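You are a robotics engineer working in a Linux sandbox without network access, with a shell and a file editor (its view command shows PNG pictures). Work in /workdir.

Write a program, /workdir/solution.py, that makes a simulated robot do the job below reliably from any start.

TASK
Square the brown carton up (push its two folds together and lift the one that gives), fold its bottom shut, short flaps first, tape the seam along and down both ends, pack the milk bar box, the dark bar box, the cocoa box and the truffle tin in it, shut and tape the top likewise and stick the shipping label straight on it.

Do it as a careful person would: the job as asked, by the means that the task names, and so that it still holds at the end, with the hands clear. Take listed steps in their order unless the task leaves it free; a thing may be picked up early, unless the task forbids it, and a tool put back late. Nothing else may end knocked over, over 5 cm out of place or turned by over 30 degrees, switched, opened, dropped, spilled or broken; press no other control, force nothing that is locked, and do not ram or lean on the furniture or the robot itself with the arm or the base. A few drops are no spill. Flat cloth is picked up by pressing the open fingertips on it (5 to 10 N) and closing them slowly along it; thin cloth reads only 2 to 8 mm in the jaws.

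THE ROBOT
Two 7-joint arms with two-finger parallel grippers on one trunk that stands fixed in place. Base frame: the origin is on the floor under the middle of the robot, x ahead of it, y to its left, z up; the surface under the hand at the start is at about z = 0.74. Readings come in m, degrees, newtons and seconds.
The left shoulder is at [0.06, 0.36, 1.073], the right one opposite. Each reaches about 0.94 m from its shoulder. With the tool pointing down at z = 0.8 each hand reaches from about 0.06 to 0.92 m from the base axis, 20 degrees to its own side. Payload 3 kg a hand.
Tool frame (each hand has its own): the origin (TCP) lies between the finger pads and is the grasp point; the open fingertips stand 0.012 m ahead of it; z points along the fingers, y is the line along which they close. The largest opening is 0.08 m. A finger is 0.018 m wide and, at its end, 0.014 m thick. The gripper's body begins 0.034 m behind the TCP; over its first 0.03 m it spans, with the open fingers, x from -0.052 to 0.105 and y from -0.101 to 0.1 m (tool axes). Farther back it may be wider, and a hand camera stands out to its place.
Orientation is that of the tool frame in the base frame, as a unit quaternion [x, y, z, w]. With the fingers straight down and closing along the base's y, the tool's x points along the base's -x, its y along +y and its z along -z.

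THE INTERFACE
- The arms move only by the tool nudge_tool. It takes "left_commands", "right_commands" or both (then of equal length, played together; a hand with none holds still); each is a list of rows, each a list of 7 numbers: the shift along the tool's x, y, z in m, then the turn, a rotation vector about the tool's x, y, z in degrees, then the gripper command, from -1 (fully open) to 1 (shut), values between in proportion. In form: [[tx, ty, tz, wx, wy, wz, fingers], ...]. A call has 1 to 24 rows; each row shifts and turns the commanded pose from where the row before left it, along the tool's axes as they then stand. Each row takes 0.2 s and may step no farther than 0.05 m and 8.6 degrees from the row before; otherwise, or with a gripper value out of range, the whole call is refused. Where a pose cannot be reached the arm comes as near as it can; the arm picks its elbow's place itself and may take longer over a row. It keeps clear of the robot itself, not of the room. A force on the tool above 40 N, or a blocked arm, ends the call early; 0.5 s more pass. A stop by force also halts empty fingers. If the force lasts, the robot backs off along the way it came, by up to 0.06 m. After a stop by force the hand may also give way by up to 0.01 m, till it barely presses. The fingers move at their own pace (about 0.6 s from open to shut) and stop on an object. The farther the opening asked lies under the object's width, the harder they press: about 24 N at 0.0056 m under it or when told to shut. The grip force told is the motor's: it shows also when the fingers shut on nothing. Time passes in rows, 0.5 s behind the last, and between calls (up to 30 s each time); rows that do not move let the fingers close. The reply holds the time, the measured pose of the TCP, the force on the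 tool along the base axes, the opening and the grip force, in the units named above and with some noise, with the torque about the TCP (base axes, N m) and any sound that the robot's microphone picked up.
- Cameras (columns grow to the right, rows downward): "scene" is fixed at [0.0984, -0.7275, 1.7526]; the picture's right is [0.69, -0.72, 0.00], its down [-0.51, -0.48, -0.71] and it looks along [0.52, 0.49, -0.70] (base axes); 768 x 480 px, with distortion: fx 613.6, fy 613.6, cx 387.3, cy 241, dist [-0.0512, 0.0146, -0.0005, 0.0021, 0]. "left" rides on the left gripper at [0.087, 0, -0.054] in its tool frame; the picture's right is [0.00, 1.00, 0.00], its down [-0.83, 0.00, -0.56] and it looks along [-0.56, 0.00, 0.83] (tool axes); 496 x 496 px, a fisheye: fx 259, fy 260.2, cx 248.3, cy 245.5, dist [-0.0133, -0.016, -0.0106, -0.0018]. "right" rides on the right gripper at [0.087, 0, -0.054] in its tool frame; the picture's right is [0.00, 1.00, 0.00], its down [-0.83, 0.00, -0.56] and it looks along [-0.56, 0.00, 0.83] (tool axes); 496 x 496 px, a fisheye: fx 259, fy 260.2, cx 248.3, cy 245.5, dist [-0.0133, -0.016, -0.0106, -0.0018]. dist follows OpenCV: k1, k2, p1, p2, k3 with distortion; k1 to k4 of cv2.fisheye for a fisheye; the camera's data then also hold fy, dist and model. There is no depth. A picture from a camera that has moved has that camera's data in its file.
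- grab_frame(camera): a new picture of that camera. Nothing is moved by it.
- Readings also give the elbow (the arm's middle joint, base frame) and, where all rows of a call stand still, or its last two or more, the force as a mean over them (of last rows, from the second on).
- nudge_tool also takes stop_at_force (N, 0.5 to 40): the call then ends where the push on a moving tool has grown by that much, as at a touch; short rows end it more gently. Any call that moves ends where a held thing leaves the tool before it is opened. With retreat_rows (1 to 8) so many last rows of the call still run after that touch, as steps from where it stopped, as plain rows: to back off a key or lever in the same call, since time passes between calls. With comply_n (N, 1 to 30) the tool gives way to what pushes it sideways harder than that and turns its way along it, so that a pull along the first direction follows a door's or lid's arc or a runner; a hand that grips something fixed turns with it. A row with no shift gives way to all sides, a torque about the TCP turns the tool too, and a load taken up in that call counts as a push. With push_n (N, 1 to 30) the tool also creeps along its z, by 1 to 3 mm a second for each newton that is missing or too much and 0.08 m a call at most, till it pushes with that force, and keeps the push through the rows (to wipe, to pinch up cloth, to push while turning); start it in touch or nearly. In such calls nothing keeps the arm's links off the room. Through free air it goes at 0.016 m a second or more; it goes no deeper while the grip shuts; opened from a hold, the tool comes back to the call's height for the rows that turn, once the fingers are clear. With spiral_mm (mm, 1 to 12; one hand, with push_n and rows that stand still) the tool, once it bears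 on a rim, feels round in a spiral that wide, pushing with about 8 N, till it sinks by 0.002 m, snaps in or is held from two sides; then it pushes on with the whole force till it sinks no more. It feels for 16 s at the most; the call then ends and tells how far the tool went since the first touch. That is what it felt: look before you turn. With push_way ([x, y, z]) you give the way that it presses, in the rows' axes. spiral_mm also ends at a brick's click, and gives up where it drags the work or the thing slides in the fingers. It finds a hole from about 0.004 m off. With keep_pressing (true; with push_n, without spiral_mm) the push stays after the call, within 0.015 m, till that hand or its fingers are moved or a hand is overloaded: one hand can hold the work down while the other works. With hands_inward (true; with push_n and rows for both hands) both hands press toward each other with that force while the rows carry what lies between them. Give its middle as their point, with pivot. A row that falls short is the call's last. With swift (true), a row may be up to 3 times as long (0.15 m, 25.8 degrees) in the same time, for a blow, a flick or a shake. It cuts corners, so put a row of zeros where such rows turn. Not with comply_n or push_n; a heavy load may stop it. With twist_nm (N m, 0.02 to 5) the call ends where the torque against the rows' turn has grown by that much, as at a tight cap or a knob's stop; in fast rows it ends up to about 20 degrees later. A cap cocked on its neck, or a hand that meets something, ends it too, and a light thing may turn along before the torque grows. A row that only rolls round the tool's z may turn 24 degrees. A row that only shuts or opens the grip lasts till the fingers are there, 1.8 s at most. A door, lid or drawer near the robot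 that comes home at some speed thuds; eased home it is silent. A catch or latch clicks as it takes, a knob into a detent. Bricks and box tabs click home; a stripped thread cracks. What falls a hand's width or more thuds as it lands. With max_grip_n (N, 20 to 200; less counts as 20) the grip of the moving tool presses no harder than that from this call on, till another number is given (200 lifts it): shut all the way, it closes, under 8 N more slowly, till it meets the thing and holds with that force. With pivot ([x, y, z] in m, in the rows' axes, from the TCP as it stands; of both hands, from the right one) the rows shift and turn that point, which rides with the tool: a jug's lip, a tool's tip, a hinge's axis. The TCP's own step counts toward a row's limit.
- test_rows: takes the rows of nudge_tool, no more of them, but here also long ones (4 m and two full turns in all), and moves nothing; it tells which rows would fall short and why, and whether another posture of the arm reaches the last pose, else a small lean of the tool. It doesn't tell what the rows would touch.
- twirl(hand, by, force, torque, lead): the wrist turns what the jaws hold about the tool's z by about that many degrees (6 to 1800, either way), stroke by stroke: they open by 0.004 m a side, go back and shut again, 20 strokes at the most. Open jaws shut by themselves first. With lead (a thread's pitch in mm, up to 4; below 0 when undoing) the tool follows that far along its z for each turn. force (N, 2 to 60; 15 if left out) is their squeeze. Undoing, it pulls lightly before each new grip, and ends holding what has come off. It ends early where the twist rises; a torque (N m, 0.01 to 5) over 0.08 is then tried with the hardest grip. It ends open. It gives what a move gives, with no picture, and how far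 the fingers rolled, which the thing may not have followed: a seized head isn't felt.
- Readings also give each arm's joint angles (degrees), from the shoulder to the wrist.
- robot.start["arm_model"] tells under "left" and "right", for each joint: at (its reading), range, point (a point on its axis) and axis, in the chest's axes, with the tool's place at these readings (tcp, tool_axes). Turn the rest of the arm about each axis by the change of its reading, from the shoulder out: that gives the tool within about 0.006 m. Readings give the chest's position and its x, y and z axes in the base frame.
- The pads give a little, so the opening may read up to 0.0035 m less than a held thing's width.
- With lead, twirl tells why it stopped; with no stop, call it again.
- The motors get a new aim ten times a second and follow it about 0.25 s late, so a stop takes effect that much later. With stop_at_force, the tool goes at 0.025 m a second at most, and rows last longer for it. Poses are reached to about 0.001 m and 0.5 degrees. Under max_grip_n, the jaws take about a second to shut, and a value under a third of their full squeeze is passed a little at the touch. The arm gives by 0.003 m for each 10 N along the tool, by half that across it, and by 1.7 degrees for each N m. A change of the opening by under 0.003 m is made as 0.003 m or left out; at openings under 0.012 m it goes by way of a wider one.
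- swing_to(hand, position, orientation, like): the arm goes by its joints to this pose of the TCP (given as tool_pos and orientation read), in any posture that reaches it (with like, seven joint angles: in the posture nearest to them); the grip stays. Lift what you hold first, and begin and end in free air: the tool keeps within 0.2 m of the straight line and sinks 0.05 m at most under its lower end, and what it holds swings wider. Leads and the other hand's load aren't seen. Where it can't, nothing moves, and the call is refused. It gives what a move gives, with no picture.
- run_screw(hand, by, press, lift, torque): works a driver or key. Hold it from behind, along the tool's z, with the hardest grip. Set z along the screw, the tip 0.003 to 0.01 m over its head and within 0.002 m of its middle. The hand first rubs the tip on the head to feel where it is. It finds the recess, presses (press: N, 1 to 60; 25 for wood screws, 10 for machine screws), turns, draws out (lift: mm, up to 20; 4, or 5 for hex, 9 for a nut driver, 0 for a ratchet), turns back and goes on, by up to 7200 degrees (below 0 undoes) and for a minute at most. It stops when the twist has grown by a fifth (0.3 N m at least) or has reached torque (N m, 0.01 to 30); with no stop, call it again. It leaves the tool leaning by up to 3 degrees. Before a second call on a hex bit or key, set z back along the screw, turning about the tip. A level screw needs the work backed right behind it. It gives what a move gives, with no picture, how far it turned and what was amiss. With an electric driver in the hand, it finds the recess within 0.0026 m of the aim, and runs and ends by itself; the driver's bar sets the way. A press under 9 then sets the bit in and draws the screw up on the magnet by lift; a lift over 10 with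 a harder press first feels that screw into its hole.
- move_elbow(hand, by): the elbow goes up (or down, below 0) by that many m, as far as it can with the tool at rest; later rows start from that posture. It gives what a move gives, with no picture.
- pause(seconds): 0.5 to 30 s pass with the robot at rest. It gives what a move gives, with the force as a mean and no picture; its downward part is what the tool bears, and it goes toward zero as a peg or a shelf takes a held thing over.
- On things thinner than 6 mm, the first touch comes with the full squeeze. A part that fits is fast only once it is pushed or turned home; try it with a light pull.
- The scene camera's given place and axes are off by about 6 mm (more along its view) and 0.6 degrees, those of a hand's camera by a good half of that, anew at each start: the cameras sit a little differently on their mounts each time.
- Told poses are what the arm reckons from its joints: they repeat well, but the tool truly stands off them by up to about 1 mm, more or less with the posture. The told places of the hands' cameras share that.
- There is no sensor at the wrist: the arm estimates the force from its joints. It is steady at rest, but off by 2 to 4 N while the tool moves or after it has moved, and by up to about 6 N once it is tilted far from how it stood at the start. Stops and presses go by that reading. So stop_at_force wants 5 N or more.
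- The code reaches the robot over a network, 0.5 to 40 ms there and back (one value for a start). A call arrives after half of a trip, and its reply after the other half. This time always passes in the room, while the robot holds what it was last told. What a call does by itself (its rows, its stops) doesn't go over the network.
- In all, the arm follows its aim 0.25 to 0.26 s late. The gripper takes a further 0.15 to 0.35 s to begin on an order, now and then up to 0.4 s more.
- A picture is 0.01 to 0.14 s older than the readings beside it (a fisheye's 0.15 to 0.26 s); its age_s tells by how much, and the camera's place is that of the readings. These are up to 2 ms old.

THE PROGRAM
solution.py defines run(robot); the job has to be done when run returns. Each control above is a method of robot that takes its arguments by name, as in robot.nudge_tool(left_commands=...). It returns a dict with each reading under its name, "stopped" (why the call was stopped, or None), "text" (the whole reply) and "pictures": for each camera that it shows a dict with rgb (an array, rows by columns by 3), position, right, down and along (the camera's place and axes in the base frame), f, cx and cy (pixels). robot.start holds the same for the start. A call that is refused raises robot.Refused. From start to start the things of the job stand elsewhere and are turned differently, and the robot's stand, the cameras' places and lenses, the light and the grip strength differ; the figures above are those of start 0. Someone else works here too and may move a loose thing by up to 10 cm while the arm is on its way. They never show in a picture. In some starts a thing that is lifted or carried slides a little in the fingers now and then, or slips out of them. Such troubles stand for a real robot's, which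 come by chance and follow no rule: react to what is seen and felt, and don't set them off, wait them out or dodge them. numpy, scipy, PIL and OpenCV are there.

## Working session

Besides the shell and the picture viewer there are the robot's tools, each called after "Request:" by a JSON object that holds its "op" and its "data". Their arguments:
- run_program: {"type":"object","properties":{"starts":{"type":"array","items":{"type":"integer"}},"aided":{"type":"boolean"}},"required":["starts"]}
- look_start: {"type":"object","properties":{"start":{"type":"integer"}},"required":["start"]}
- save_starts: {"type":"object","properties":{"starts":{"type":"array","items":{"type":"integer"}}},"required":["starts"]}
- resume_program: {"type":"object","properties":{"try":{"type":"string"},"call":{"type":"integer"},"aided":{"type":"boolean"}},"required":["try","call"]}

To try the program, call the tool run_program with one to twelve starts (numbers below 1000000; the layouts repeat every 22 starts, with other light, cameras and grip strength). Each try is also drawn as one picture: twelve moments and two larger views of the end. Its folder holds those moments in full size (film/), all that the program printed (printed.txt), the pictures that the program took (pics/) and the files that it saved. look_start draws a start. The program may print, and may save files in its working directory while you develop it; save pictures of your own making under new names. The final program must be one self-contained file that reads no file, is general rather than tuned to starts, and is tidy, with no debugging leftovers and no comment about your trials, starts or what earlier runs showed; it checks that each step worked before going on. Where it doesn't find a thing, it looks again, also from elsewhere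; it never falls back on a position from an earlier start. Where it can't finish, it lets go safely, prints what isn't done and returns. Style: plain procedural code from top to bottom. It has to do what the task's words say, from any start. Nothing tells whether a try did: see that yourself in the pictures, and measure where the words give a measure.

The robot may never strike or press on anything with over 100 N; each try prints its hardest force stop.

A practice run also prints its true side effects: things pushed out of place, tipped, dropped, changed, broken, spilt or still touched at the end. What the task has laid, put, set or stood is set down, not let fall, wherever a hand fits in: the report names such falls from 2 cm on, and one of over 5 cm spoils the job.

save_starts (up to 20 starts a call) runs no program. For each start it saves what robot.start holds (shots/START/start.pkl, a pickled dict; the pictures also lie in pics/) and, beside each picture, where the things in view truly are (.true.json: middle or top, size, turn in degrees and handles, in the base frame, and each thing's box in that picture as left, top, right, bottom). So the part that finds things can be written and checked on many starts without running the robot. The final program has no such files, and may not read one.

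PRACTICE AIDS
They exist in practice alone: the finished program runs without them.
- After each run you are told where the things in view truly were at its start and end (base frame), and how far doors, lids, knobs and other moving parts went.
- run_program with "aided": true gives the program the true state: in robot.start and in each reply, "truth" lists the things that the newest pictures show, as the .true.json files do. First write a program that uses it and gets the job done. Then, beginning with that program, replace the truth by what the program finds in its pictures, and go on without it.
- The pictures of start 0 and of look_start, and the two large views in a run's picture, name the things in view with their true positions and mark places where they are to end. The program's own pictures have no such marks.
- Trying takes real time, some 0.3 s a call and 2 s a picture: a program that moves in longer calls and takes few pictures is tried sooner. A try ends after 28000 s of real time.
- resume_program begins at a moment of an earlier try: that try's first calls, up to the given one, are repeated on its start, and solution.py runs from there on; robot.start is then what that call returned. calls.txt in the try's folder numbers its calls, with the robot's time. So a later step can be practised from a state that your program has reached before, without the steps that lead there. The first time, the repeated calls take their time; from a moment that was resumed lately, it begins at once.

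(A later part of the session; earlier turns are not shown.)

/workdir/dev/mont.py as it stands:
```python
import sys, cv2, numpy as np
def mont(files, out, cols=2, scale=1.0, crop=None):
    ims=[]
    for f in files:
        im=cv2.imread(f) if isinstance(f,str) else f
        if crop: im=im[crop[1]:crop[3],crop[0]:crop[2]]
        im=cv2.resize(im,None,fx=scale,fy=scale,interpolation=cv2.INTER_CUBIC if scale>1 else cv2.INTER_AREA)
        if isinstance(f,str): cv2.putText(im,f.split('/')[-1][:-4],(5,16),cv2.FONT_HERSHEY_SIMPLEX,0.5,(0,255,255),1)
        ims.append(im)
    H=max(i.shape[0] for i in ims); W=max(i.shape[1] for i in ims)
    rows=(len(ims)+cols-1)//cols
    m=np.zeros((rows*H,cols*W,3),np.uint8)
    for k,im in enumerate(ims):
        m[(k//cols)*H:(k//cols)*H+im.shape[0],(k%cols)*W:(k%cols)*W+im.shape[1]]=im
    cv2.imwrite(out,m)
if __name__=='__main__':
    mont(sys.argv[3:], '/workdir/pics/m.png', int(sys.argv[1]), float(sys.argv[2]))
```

Request:
{"op": "resume_program", "data": {"try": "037_start11", "call": 163, "aided": true}}

```text
start 11: the program ran to its end; ended at 259 s after 22 calls; force stops 0; side effects: pk carton right top is still touched; picture: runs/040_start11/film.png
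truly, at the start (base frame, m): brown carton middle [0.724, -0.2, 0.742], turned -84.0 degrees; milk bar box middle [0.609, 0.029, 0.758], turned 110.0 degrees; brown carton inside top [0.679, -0.204, 0.818], turned -84.0 degrees; dark bar box middle [0.73, 0.03, 0.758], turned 166.0 degrees; cocoa box middle [0.711, 0.191, 0.758], turned 106.0 degrees; truffle tin middle [0.608, 0.157, 0.758], turned -12.0 degrees; shipping label middle [0.909, 0.049, 0.815], turned -90.0 degrees; brown carton back bottom flap middle [0.65, -0.358, 0.751], turned to 0.0 degrees (shut 90.0, open 0.0); brown carton back wall middle [0.739, -0.349, 0.751], turned to 178.0 degrees (shut 90.0, open 0.0); brown carton front bottom flap middle [0.635, -0.208, 0.742], turned to 0.0 degrees (shut 90.0, open 0.0); brown carton left bottom flap middle [0.636, -0.173, 0.748], turned to 0.0 degrees (shut 90.0, open 0.0); brown carton left wall middle [0.72, -0.165, 0.748], turned to 2.0 degrees (shut 90.0, open 0.0); brown carton back top flap middle [0.827, -0.34, 0.751], turned to 0.0 degrees (shut 90.0, open 0.0); brown carton front top flap middle [0.812, -0.191, 0.742], turned to 0.0 degrees (shut 90.0, open 0.0); brown carton left top flap middle [0.805, -0.156, 0.748], turned to 0.0 degrees (shut 90.0, open 0.0); red tape gun middle [0.819, -0.595, 0.769], turned -14.0 degrees
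truly, at the end (base frame, m): brown carton middle [0.717, -0.166, 0.793], turned -172.0 degrees; cocoa box middle [0.711, 0.191, 0.758], turned 106.0 degrees; truffle tin middle [0.608, 0.157, 0.758], turned -12.0 degrees; shipping label middle [0.909, 0.049, 0.815], turned -90.0 degrees; brown carton right top flap middle [0.594, -0.106, 0.877], turned to 2.2 degrees (shut 90.0, open 0.0); brown carton front top flap middle [0.717, -0.166, 0.882], turned to 1.3 degrees (shut 90.0, open 0.0); brown carton right wall middle [0.593, -0.106, 0.792], turned to 87.4 degrees (shut 90.0, open 0.0); brown carton back top flap middle [0.69, -0.016, 0.882], turned to 0.7 degrees (shut 90.0, open 0.0); brown carton right bottom flap middle [0.631, -0.099, 0.746], turned to 89.9 degrees (shut 90.0, open 0.0); brown carton back wall middle [0.69, -0.015, 0.793], turned to 92.6 degrees (shut 90.0, open 0.0); brown carton left top flap middle [0.814, -0.076, 0.878], turned to -0.3 degrees (shut 90.0, open 0.0); brown carton back bottom flap middle [0.696, -0.053, 0.742], turned to 90.1 degrees (shut 90.0, open 0.0); brown carton left wall middle [0.815, -0.076, 0.793], turned to 87.4 degrees (shut 90.0, open 0.0); label feeder middle [0.935, 0.049, 0.777], turned -90.0 degrees; carton leaflet middle [1.114, -0.252, 0.873], turned -89.0 degrees; red tape gun middle [0.821, -0.594, 0.769], turned -14.0 degrees
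truly, parts that move: brown carton back bottom flap turns from 90 (shut) to 0 (open) degrees: 0 at the start, 0 to 90.3 on the way, 90.1 at the end; brown carton back wall turns from 90 (shut) to 0 (open) degrees: 178 at the start, 92.6 to 178 on the way, 92.6 at the end; brown carton front bottom flap turns from 90 (shut) to 0 (open) degrees: 0 at the start, 0 to 90.3 on the way, 90.2 at the end; brown carton left bottom flap turns from 90 (shut) to 0 (open) degrees: 0 at the start, 0 to 90 on the way, 89.9 at the end; brown carton left wall turns from 90 (shut) to 0 (open) degrees: 2 at the start, 2 to 87.4 on the way, 87.4 at the end; brown carton back top flap turns from 90 (shut) to 0 (open) degrees: 0 at the start, 0 to 0.7 on the way, 0.7 at the end; brown carton front top flap turns from 90 (shut) to 0 (open) degrees: 0 at the start, 0 to 1.3 on the way, 1.3 at the end; brown carton left top flap turns from 90 (shut) to 0 (open) degrees: 0 at the start, -0.3 to 0 on the way, -0.3 at the end
clamp t=230 |l 0.677 -0.110 0.860 F[0, 12, 2] g80.0 |r 0.617 -0.284 0.860 F[-5, -5, 1] g80.0
90 KB=90 KT=1 KW=93 FB=90 FT=1 LB=90 LT=-0 LW=87 RT=1 RW=87 ([0.637, -0.259, 0.873], 151.0, 90) F [-1, 13, 1] [-5, -6, 2] g 80.0 80.0
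180 KB=90 KT=1 KW=93 FB=90 FT=1 LB=90 LT=-0 LW=87 RB=90 RT=1 RW=87 ([0.65, -0.246, 0.811], 180.0, 90) F [-4, 13, 2] [-2, -6, 1] g 80.0 80.0
-15 KB=90 KT=1 KW=93 FB=90 FT=1 LB=90 LT=-0 LW=87 RB=90 RT=1 RW=87 ([0.65, -0.246, 0.811], 180.0, 90) F [-3, 13, 3] [-3, -5, -1] g 80.0 80.0
-20 KB=90 KT=1 KW=93 FB=90 FT=1 LB=90 LT=-0 LW=87 RB=90 RW=87 ([0.65, -0.246, 0.792], 180.0, 90) F [-2, 12, 2] [-2, -6, 0] g 80.0 80.0
-25 KB=90 KT=1 KW=93 FB=90 FT=1 LB=90 LT=-0 LW=87 RB=90 RT=1 RW=87 ([0.65, -0.247, 0.792], 180.0, 90) F [-4, 12, 2] [-3, -6, -1] g 80.0 80.0
down t=245 |l 0.651 -0.076 0.808 F[-3, 12, 2] g80.0 |r 0.650 -0.263 0.808 F[-3, -6, 2] g80.0
off KB=90 KT=1 KW=93 FB=90 FT=1 LT=-0 LW=87 RT=1 RW=87 ([0.65, -0.246, 0.792], 180.0, 90) F [-4, 6, 2] [-5, 0, 2] g 80.0 80.0
[ 0.65   -0.1693  0.793 ]
swing t=252 |l 0.576 -0.093 0.987 F[-1, 0, 1] g80.0 |r 0.650 -0.320 0.965 F[-4, 0, 0] g80.0
    q [99.9, 43.4, -65.0, 105.2, 35.1, 41.5, 23.8]
swing t=257 |l 0.575 -0.093 0.987 F[0, -1, 0] g80.0 |r 0.725 -0.246 0.987 F[-2, 1, 1] g80.0
    q [-27.3, 73.6, 84.9, 58.9, -61.2, 112.8, -145.7]
in t=259 |l 0.576 -0.093 0.922 F[-1, 1, 30] g30.1 |r 0.724 -0.246 0.907 F[-1, 3, 0] g29.8
 KB=90 KT=1 KW=93 FB=90 FT=1 LT=-0 LW=87 RB=90 RT=2 RW=87 ([0.717, -0.166, 0.793], -172.0, 90) F [-1, 1, 30] [-1, 3, 0] g 30.1 29.8
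```

```bash
cd /workdir/dev; cat > sv.py <<'E'
import mont,glob,cv2,sys
run=sys.argv[1]; sel=sys.argv[2]; box=[int(a) for a in sys.argv[3:6]] or [220,100,330]
f=[x for x in sorted(glob.glob('/workdir/runs/%s*/pics/*.png'%run),key=lambda x:int(x.split('/')[-1].split('_')[0]))]
f=[f[int(i)] for i in sel.split(',') if i] if ',' in sel else f[-int(sel):]
n=len(f); ims=[]
for x in f:
    im=cv2.imread(x)
    if 'scene' in x: im=im[box[1]:box[1]+box[2],box[0]:box[0]+box[2]]
    im=cv2.resize(im,(400,400),interpolation=cv2.INTER_AREA if im.shape[0]>400 else cv2.INTER_CUBIC)
    cv2.putText(im,x.split('/')[-1][:-4],(5,16),cv2.FONT_HERSHEY_SIMPLEX,0.5,(0,255,255),1)
    ims.append(im)
mont.mont(ims,'/workdir/pics/m.png',min(n,3) if n!=4 else 2)
E
python3 sv.py 040 -8,-4,-1
```

```text
(no output)
```

View /workdir/pics/m.png

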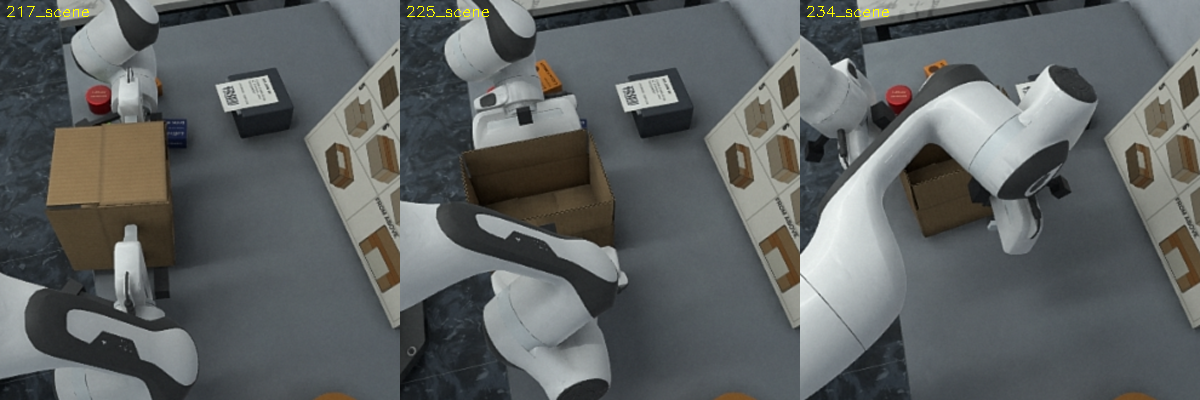

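```bash
cd /workdir; ls dev runs | head -120
```

```text
dev:
cam.py
e1.py
e10.py
e11.py
e12.py
e13.py
e14.py
e15.py
e16.py
e17.py
e18.py
e19.py
e2.py
e20.py
e21.py
e22.py
e23.py
e24.py
e25.py
e26.py
e27.py
e28.py
e29.py
e3.py
e30.py
e31.py
e32.py
e4.py
e5.py
e6.py
e7.py
e8.py
e9.py
k1.py
k2.py
k3.py
k4.py
k5.py
k6.py
k7.py
kin.py
lib0.py
mont.py
sv.py

runs:
002_start0
003_start11
004_start6
005_start11
006_start8
007_start8
008_start8
009_start8
010_start8
011_start8
012_start11
013_start11
014_start11
015_start11
016_start11
017_start11
018_start11
019_start11
020_start11
021_start11
022_start11
023_start11
024_start11
025_start11
026_start11
027_start11
028_start11
029_start11
030_start11
031_start11
032_start11
033_start11
034_start11
035_start11
036_start11
037_start11
038_start11
039_start11
040_start11
```

```bash
cd /workdir; cat dev/lib0.py; cat dev/e31.py; cat dev/kin.py
```

```text
import math
import numpy as np
import cv2
from scipy.spatial.transform import Rotation as Rot

S = {}
DOWN = np.array([[-1.0, 0, 0], [0, 1, 0], [0, 0, -1]])
X, Y, Z = np.eye(3)
np.set_printoptions(precision=4, suppress=True, linewidth=160)


def V(*a):
    return np.array(a, float)


def unit(v):
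    v = np.asarray(v, float)
    return v / np.linalg.norm(v)


def rot(axis, deg):
    return Rot.from_rotvec(unit(axis) * math.radians(deg)).as_matrix()


def frame(z, y):
    z = unit(z)
    y = np.asarray(y, float)
    y = unit(y - z * (y @ z))
    return np.column_stack([np.cross(y, z), y, z])


def note(r):
    for h in ('left', 'right'):
        if h + '_tool_pos' in r:
            S['last'] = r
            S[h] = (np.array(r[h + '_tool_pos']), Rot.from_quat(r[h + '_orientation']).as_matrix())
    for t in r.get('truth', []) or []:
        S['truth'][t['name']] = t
    if r.get('truth'):
        S['fresh'] = [t['name'] for t in r['truth']]
    return r


def begin(robot):
    S['robot'] = robot
    S['truth'] = {}
    note(robot.start)
    S['cmd'] = {h: S[h] for h in ('left', 'right')}
    S['grip'] = {h: (1.0 if robot.start[h + '_finger_force'] > 5 else float(np.clip(1 - robot.start[h + '_finger_gap'] / 0.04, -1, 1))) for h in ('left', 'right')}


def gap(w):
    return float(np.clip(1 - w / 0.04, -1, 1))


def path_rows(p, R, way, g, step=0.045, turn=8.0):
    rows = []
    for w in way:
        p1, R1 = np.asarray(w[0], float), w[1]
        if len(w) > 2:
            g = w[2]
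        rv = Rot.from_matrix(R.T @ R1).as_rotvec()
        n = max(1, math.ceil(np.linalg.norm(p1 - p) / step), math.ceil(math.degrees(np.linalg.norm(rv)) / turn))
        d = (p1 - p) / n
        for i in range(n):
            rows.append([*map(float, R.T @ d), *map(float, np.degrees(rv / n)), float(g)])
            R = R @ Rot.from_rotvec(rv / n).as_matrix()
        p = p1
    return rows, g


def say(tag, r=None):
    r = r or S['last']
    o = '%s t=%.1f' % (tag, r['time_s'])
    for h in ('left', 'right'):
        o += ' | %s %s F%s gap %.4f/%.0f' % (h[0], np.round(r[h + '_tool_pos'], 4), np.round(r[h + '_force'], 1), r[h + '_finger_gap'], r[h + '_finger_force'])
    print(o)
    for l in r['text'].split('\n'):
        if not l.startswith(('time_s', 'left_', 'right_', 'chest', 'left joints allow', 'right joints allow')):
            print('    >>', l[:150])


def sync(*hs):
    for h in hs or ('left', 'right'):
        S['cmd'][h] = S[h]


def move(left=None, right=None, step=0.045, turn=8.0, tag='', **kw):
    rows = {}
    for h, way in (('left', left), ('right', right)):
        if way is not None:
            rows[h], S['grip'][h] = path_rows(*S['cmd'][h], way, S['grip'][h], step, turn)
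            S['cmd'][h] = (np.asarray(way[-1][0], float), way[-1][1])
    n = max(len(r) for r in rows.values())
    for h in rows:
        rows[h] += [[0, 0, 0, 0, 0, 0, rows[h][-1][6]]] * (n - len(rows[h]))
    for i in range(0, n, 24):
        r = note(S['robot'].nudge_tool(**{h + '_commands': rows[h][i:i + 24] for h in rows}, **kw))
        bad = r['stopped'] or 'out of reach' in r['text']
        if tag is not None or bad:
            say(tag, r)
        if bad:
            sync(*rows)
            break
    return r


def grip(h, g, **kw):
    S['grip'][h] = g
    r = note(S['robot'].nudge_tool(**{h + '_commands': [[0, 0, 0, 0, 0, 0, g]] * 4}, **kw))
    say('grip', r)
    return r


def swing(h, p, R, like=None):
    kw = {} if like is None else {'like': [float(a) for a in like]}
    r = note(S['robot'].swing_to(hand=h, position=[float(a) for a in p], orientation=[float(a) for a in Rot.from_matrix(R).as_quat()], **kw))
    say('swing', r)
    S['cmd'][h] = (np.asarray(p, float), R)
    print('    q', r[h + '_joint angles'])
    return r


def look(*cams):
    for c in cams:
        r = note(S['robot'].grab_frame(camera=c))
    return r['pictures'][c]


def angles(tag=''):
    fresh = S.get('fresh', [])
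    print(tag, 'ANG', ' '.join('%s=%.0f' % (''.join(w[0] for w in n.split()[2:]).upper() if 'back' not in n else 'K' + ''.join(w[0] for w in n.split()[3:]).upper(), t['now']) for n, t in sorted(S['truth'].items()) if 'now' in t and n in fresh),
          [(S['truth'][n]['centre'], S['truth'][n]['yaw'], S['truth'][n]['tilt']) for n in ('brown carton', 'red tape gun') if n in fresh])


def cam_pose(target, along, dist, y):
    along = unit(along)
    F = frame(along, y)
    C = np.column_stack([np.cross([0, 1, 0], unit([-0.56, 0, 0.83])), [0, 1, 0], unit([-0.56, 0, 0.83])])
    R = F @ C.T
    return np.asarray(target) - along * dist - R @ V(0.087, 0, -0.054), R


def hand_in_gun(g=24, xg=-0.045, zg=0.0):
    s, c = math.sin(math.radians(g)), math.cos(math.radians(g))
    return V(xg, -0.016, zg), frame(V(s, 0, -c), -Y)


def gun_pose(roller, s, e):
    e = math.radians(e)
    gx = -(math.cos(e) * s + math.sin(e) * Z)
    gy = -math.sin(e) * s + math.cos(e) * Z
    G = np.column_stack([gx, gy, np.cross(gx, gy)])
    return roller - G @ V(.1415, -.0505, 0), G


def FT(h, tag=''):
    r = S['last']
    print(tag, 't=%.1f' % r['time_s'], h, np.round(r[h + '_tool_pos'], 4), 'F', np.round(r[h + '_force'], 1), 'T', np.round(r[h + '_wrist_torque'], 2), 'gap %.4f' % r[h + '_finger_gap'], np.round(r[h + '_joint angles']).astype(int).tolist(), r['stopped'] or '')


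def fold_poses(c, yaw, a, tau, below=0.012, off=0.0):
    """hands at the two folds; c = front wall centre on the table when tau = 0"""
    G = rot(Z, yaw)
    a, tau = math.radians(a), math.radians(tau)
    t = 0.0036
    p0 = V(-0.11, t * max(math.cos(tau), math.cos(math.pi - a + tau) * -1 if tau > 0.3 else 0))
    p1 = p0 + 0.22 * V(math.cos(tau), math.sin(tau))
    p2 = p0 + 0.15 * V(-math.cos(a - tau), math.sin(a - tau))
    o = t * max(math.sin(a - tau), math.sin(tau)) + off
    out = []
    for sg, u, w in ((1, p1[0] + o, p1[1] - t + 0.001), (-1, p2[0] - o, max(0.001, p2[1] - below))):
        R = frame(-Z, sg * G[:, 0])
        out.append((c + G[:, 1] * u + Z * w - R @ V(-0.009, 0, 0.012), R))
    return out


def both(ps, **kw):
    return move(left=[p[0] for p in ps], right=[p[1] for p in ps], **kw)


def fine(a, b, step=0.03, turn=6.0):
    n = 1
    for (p, R), (q, Q) in zip(a, b):
        n = max(n, math.ceil(np.linalg.norm(p - q) / step), math.ceil(Rot.from_matrix(R.T @ Q).magnitude() / math.radians(turn)))
    return [[(p + (q - p) * k / n, R @ Rot.from_rotvec(Rot.from_matrix(R.T @ Q).as_rotvec() * k / n).as_matrix()) for (p, R), (q, Q) in zip(a, b)] for k in range(1, n + 1)]


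def angles(tag=''):
    fresh = S.get('fresh', [])
    sh = lambda n: ''.join('K' if w == 'back' else w[0].upper() for w in n.split()[2:4])
    print(tag, 'ANG', ' '.join('%s=%.0f' % (sh(n), t['now']) for n, t in sorted(S['truth'].items()) if 'now' in t and n in fresh),
          [(S['truth'][n]['centre'], S['truth'][n]['yaw'], S['truth'][n]['tilt']) for n in ('brown carton', 'red tape gun') if n in fresh])


def say(tag, r=None):
    r = r or S['last']
    o = '%s t=%.0f' % (tag, r['time_s'])
    for h in ('left', 'right'):
        o += ' |%s %s F%s g%.1f' % (h[0], ' '.join('%.3f' % a for a in r[h + '_tool_pos']), np.round(r[h + '_force']).astype(int).tolist(), r[h + '_finger_gap'] * 1000)
    print(o)
    for l in r['text'].split('\n'):
        if not l.startswith(('time_s', 'left_', 'right_', 'chest', 'left joints allow', 'right joints allow')):
            print('    >>', l[:170])


def brief(tag=''):
    look('scene')
    T = S['truth']; f = S['fresh']
    a = [T[n]['now'] if 'back' not in n else 180 - T[n]['now'] for n in f if n.endswith('wall')]
    c = T['brown carton'] if 'brown carton' in f else None
    r = S['last']
    print(tag, 'a', a[:1], c and (c['centre'], c['yaw'], c['tilt']), 'F', np.round(r['left_force']).astype(int).tolist(), np.round(r['right_force']).astype(int).tolist(), 'z %.4f %.4f' % (r['left_tool_pos'][2], r['right_tool_pos'][2]))


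def lying(c, yaw, a):
    G = rot(Z, yaw); a = math.radians(a)
    K = np.column_stack([-G[:, 1], Z, -G[:, 0]])
    return c + K @ V(0.075 * math.cos(a), 0.0036 + 0.075 * math.sin(a), 0), K


def standing(xy, yaw):
    G = rot(Z, yaw)
    return V(xy[0], xy[1], 0.74 + 0.126), np.column_stack([-G[:, 1], G[:, 0], Z])


def on(F, p, R):
    return F[0] + F[1] @ p, F[1] @ R


def flap_pinch(side, a, u, lean=0, cam=None, depth=0.012, bend=0):
    """carton frame; side +1 back flap, -1 front flap; u along the flap from its middle; bend>0 outward"""
    a = math.radians(a)
    hinge = V(side * 0.075 * math.cos(a) + u, side * 0.075 * math.sin(a), 0.051)
    B = rot(X, -side * bend)
    cam = cam or (1 if u > 0 else -1)
    R = rot(Y, cam * lean) @ frame(-Z, -cam * Y)
    return hinge + B @ V(0, side * 0.0018, 0.075 - depth), B @ R


def flaps(tag=''):
    T = S['truth']; f = S['fresh']
    sh = lambda n: ''.join('K' if w == 'back' else w[0].upper() for w in n.split()[2:4])
    c = T['brown carton'] if 'brown carton' in f else None
    r = S['last']
    print(tag, ' '.join('%s=%.0f' % (sh(n), t['now']) for n, t in sorted(T.items()) if 'now' in t and n in f), c and (c['centre'], c['yaw'], c['tilt']), 'F', np.round(r['left_force']).astype(int).tolist(), np.round(r['right_force']).astype(int).tolist(), 'g %.1f %.1f' % (r['left_finger_gap'] * 1e3, r['right_finger_gap'] * 1e3))


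def see(tag='', cam='scene'):
    look(cam); flaps(tag)


def work(xy, psi, up=False):
    return V(xy[0], xy[1], 0.74 + (0.053 if up else 0.126)), rot(Z, psi)


def flap_push(n, th, r, lean, slide=0.0):
    n = np.asarray(n, float)
    hinge = n * 0.112 + Z * 0.047 if abs(n[0]) > 0.5 else n * 0.0767 + Z * 0.051
    th, lean = math.radians(th), math.radians(lean)
    d, m = -math.sin(th) * n + math.cos(th) * Z, math.cos(th) * n + math.sin(th) * Z
    z, x = -math.cos(lean) * Z - math.sin(lean) * n, math.cos(lean) * n - math.sin(lean) * Z
    tip = hinge + r * d + m * (0.0018 + 0.009 * abs(x @ m))
    if th < 0:
        tip += x * max(0, 0.009 - (tip - hinge - 0.075 * d - 0.0018 * m) @ x)
    return tip - z * 0.012 + np.cross(Z, n) * slide, np.column_stack([x, np.cross(z, x), z])


def push_pose(n, th, lean, r0=0.056, r1=0.045, slide=0.0):
    """finger side against the outer face of the flap whose outward normal is n, th = fold angle"""
    n = np.asarray(n, float)
    hinge = n * 0.112 + Z * 0.047 if abs(n[0]) > 0.5 else n * 0.0767 + Z * 0.051
    r = float(np.interp(th, [45, 120], [r0, r1]))
    t, l = math.radians(th), math.radians(lean)
    d, m = -math.sin(t) * n + math.cos(t) * Z, math.cos(t) * n + math.sin(t) * Z
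    z, x = -math.cos(l) * Z - math.sin(l) * n, math.cos(l) * n - math.sin(l) * Z
    tip = hinge + r * d + m * (0.0018 + 0.009 * abs(x @ m))
    if th < 0:
        tip = hinge + r * Z + n * (0.0108 - 0.075 * math.sin(t)) - Z * 0.1 * (1 - math.cos(t)) * 0
    return tip - z * 0.012 + np.cross(Z, n) * slide, np.column_stack([x, np.cross(z, x), z])


def tape_point(d, press=0.0):
    """roller centre (u, w) at arc position d from the far top edge; d < 0 on the far wall"""
    r = 0.012 - press
    U, W, q = 0.1136, 0.0528, 0.012 * math.pi / 2
    if d < 0:
        return V(U + r, 0, W + d)
    if d < q:
        return V(U + r * math.cos(d / 0.012), 0, W + r * math.sin(d / 0.012))
    d -= q
    if d < 2 * U:
        return V(U - d, 0, W + r)
    d -= 2 * U
    if d < q:
        return V(-U - r * math.sin(d / 0.012), 0, W + r * math.cos(d / 0.012))
    return V(-U - r, 0, W - (d - q))


def tape_hand(F, d, e, press=0.0, g=24):
    hp, hR = hand_in_gun(g)
    o, G = gun_pose(F[0] + F[1] @ tape_point(d, press), -F[1][:, 0], e)
    return o + G @ hp, G @ hR


def dev(h, F, tag=''):
    p, R = S['cmd'][h]
    r = S['last']
    extra = [l[:60] for l in r['text'].split('\n') if l.startswith('heard')]
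    print(tag, 'dp', np.round(F[1].T @ (S[h][0] - p) * 1000, 1), 'dr', np.round(F[1].T @ Rot.from_matrix(S[h][1] @ R.T).as_rotvec() * 57.3, 2), 'F', np.round(F[1].T @ np.array(r[h + '_force']), 1), 'g %.1f/%.0f' % (r[h + '_finger_gap'] * 1e3, r[h + '_finger_force']), extra, r['stopped'] or '')


def flip_poses(F0, F1, th, press, beta=None, u0=0.0, w0=-0.006, lift=0.02):
    """F0 standing frame, F1 = upright frame with the same v axis sense; th 0..180"""
    k = th / 180
    t = math.radians(th)
    psi0, psi1 = [math.degrees(math.atan2(F[1][1, 0], F[1][0, 0])) for F in (F0, F1)]
    K = rot(Z, psi0 + (psi1 - psi0) * k) @ rot(Y, th)
    o = F0[0] + (F1[0] - F0[0]) * k
    o[2] = 0.74 + 0.1136 * abs(math.sin(t)) + max(0.126 * math.cos(t), -0.053 * math.cos(t)) + lift
    b = math.radians(np.interp(th, [20, 160], [25, -25]) if beta is None else beta)
    out = []
    for sg in (1, -1):
        z = -sg * Y * math.cos(b) - Z * math.sin(b)
        x = sg * Y * math.sin(b) - Z * math.cos(b)
        s = 0.009 * np.sign(b)
        tip = V(u0, sg * (0.0785 - press), w0 + s) + x * s
        out.append(on((o, K), tip - z * 0.012, np.column_stack([x, np.cross(z, x), z])))
    return out


def true_frame(up=False):
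    look('scene')
    T = S['truth']['brown carton']
    psi = (T['yaw'] + 90) % 180 - 90
    c = V(*T['centre']) + rot(Z, psi) @ Y * 0.0767
    return work(c, psi, up)


def lifted(ps, z):
    return [(p + Z * z, R) for p, R in ps]


def backed(ps, d):
    return [(p - R[:, 2] * d, R) for p, R in ps]

def run(robot):
    begin(robot)
    F0 = work((0.6455, -0.198), -19)
    F1 = work((0.65, -0.17), 0, True)
    fp = lambda t, pr=0.004, lift=0.02, b=None: flip_poses(F0, F1, t, pr, lift=lift, beta=np.interp(t, [20, 160], [10, -10]) if b is None else b, w0=-0.008)
    both([fp(0, -0.02, 0)], tag=None)
    both([fp(0, lift=0)], step=0.004, tag='clamp')
    both([fp(0)], step=0.005, tag=None)
    for t0, t1 in ((0, 90), (90, 180)):
        both([fp(t) for t in np.linspace(t0, t1, 20)], tag=None); see(t1)
    for b in (-15, -20, -25):
        both([fp(180, b=b)], turn=2, tag=None); see(b)
    both([fp(180, lift=0.001, b=b)], step=0.004, tag='down')
    P = fp(180, -0.02, 0.001, b)
    both([P], step=0.005, tag=None)
    both([lifted(backed(P, 0.04), 0.14)], tag=None); see('off')
    F = true_frame(True); print(F[0])
    F = (F[0], F[1] @ rot(Z, -90).T @ rot(Z, 0))
    F = (F[0], rot(Z, math.degrees(math.atan2(F[1][1, 0], F[1][0, 0])) - 90))
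    pin = lambda b: [on(F, *long_pinch(sg, b)) for sg in (1, -1)]
    P = pin(0)
    swing('left', P[0][0] + Z * 0.08, P[0][1], like=[5, 30, 0, 100, 0, 60, -80])
    swing('right', P[1][0] + Z * 0.08, P[1][1], like=[0, 20, 0, 100, 0, 50, 0])
    S['grip'] = {'left': gap(0.03), 'right': gap(0.03)}
    both([P], step=0.02, tag='in'); see()


def long_pinch(sg, bend, u=0.075, lean=22):
    cam = -sg
    B = rot(X, -sg * bend)
    R = rot(Y, cam * lean) @ frame(-Z, -cam * Y)
    return V(cam * u, sg * 0.0767, 0.051) + B @ V(0, 0, 0.063), B @ R
import pickle, numpy as np, math
from scipy.spatial.transform import Rotation as Rot
AM = pickle.load(open('/workdir/shots/0/start.pkl','rb'))['arm_model']
CH = np.array([0,0,1.073])
def rv(a,t):
    K=np.array([[0,-a[2],a[1]],[a[2],0,-a[0]],[-a[1],a[0],0]])
    return np.eye(3)+math.sin(t)*K+(1-math.cos(t))*K@K
M={}
for h in AM:
    m=AM[h]; ax=np.array(m['axis']); ax/=np.linalg.norm(ax,axis=1)[:,None]
    M[h]=(np.array(m['at']),np.array(m['point']),ax,np.array(m['tcp']),Rot.from_matrix(np.array(m['tool_axes']).T).as_matrix(),np.array(m['range']))
def fk(h,q):
    at,pt,ax,tcp,ta,rg=M[h]
    R=np.eye(3); t=np.zeros(3); P=[];A=[]
    for i in range(7):
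        P.append(R@pt[i]+t+CH); A.append(R@ax[i])
        Ri=rv(ax[i],math.radians(q[i]-at[i]))
        t=t+R@(pt[i]-Ri@pt[i]); R=R@Ri
    return R@tcp+t+CH,R@ta,np.array(P),np.array(A)
def ik(h,p,R,q0,it=80,margin=3,null=0.0):
    rg=M[h][5]; q=np.array(q0,float); lo,hi=rg[:,0]+margin,rg[:,1]-margin
    for k in range(it):
        pp,RR,P,A=fk(h,q)
        e=np.r_[p-pp,0.3*Rot.from_matrix(R@RR.T).as_rotvec()]
        if np.linalg.norm(e)<2e-4 and (null==0 or k>20): return q,0.0
        J=np.vstack([np.cross(A,pp-P).T,0.3*A.T])
        free=np.ones(7,bool)
        for _ in range(3):
            Jf=J*free
            Ji=Jf.T@np.linalg.inv(Jf@Jf.T+2e-4*np.eye(6))
            dq=Ji@e
            if null and k<20:
                z=-(q-(lo+hi)/2)/(hi-lo)*2; z=np.sign(z)*np.abs(z)**3*null
                dq+=(np.eye(7)-Ji@Jf)@(z*free)
            dq=np.degrees(dq); s=np.abs(dq).max()
            if s>12: dq*=12/s
            bad=((q+dq<lo)&(q<=lo+1e-6))|((q+dq>hi)&(q>=hi-1e-6))
            if not (bad&free).any(): break
            free&=~bad
        q=np.clip(q+dq,lo,hi)
    return q,float(np.linalg.norm(e))
def marg(h,q):
    rg=M[h][5]; return float(np.minimum(q-rg[:,0],rg[:,1]-q).min())
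def ik_all(h,p,R,n=20,seed=0):
    rs=np.random.RandomState(seed); rg=M[h][5]; out=[]
    for k in range(n):
        q0=M[h][0]+rs.randn(7)*[40,25,50,25,80,35,90] if k else M[h][0]
        q,e=ik(h,p,R,np.clip(q0,rg[:,0]+5,rg[:,1]-5),null=0.3)
        if e==0: out.append(q)
    return sorted(out,key=lambda q:-marg(h,q))
def follow(h,poses,q0):
    qs=[];q=q0;worst=0
    for p,R in poses:
        q,e=ik(h,p,R,q,null=0.05); qs.append(q); worst=max(worst,e)
    return np.array(qs),worst
def interp(a,b,n=8):
    rv_=Rot.from_matrix(a[1].T@b[1]).as_rotvec()
    return [(a[0]+(b[0]-a[0])*k/n,a[1]@Rot.from_rotvec(rv_*k/n).as_matrix()) for k in range(1,n+1)]
def check(h,P,n=10,m=8,q0=None):
    path=[P[0]]
    for a,b in zip(P,P[1:]): path+=interp(a,b,m)
    best=None
    for q in ([np.array(q0,float)] if q0 is not None else ik_all(h,*P[0],n=n)[:4]):
        qs,w=follow(h,path,q)
        mm=min(marg(h,x) for x in qs); jump=np.abs(np.diff(qs,axis=0)).max() if len(qs)>1 else 0
        if best is None or (w>0,jump>35,-mm)<best[0]: best=((w>0,jump>35,-mm),w,mm,jump,qs)
    if best is None: return 'none'
    return 'w%.3f m%.0f j%.0f %s %s'%(best[1],best[2],best[3],np.round(best[4][0]).astype(int).tolist(),np.round(best[4][-1]).astype(int).tolist())
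```

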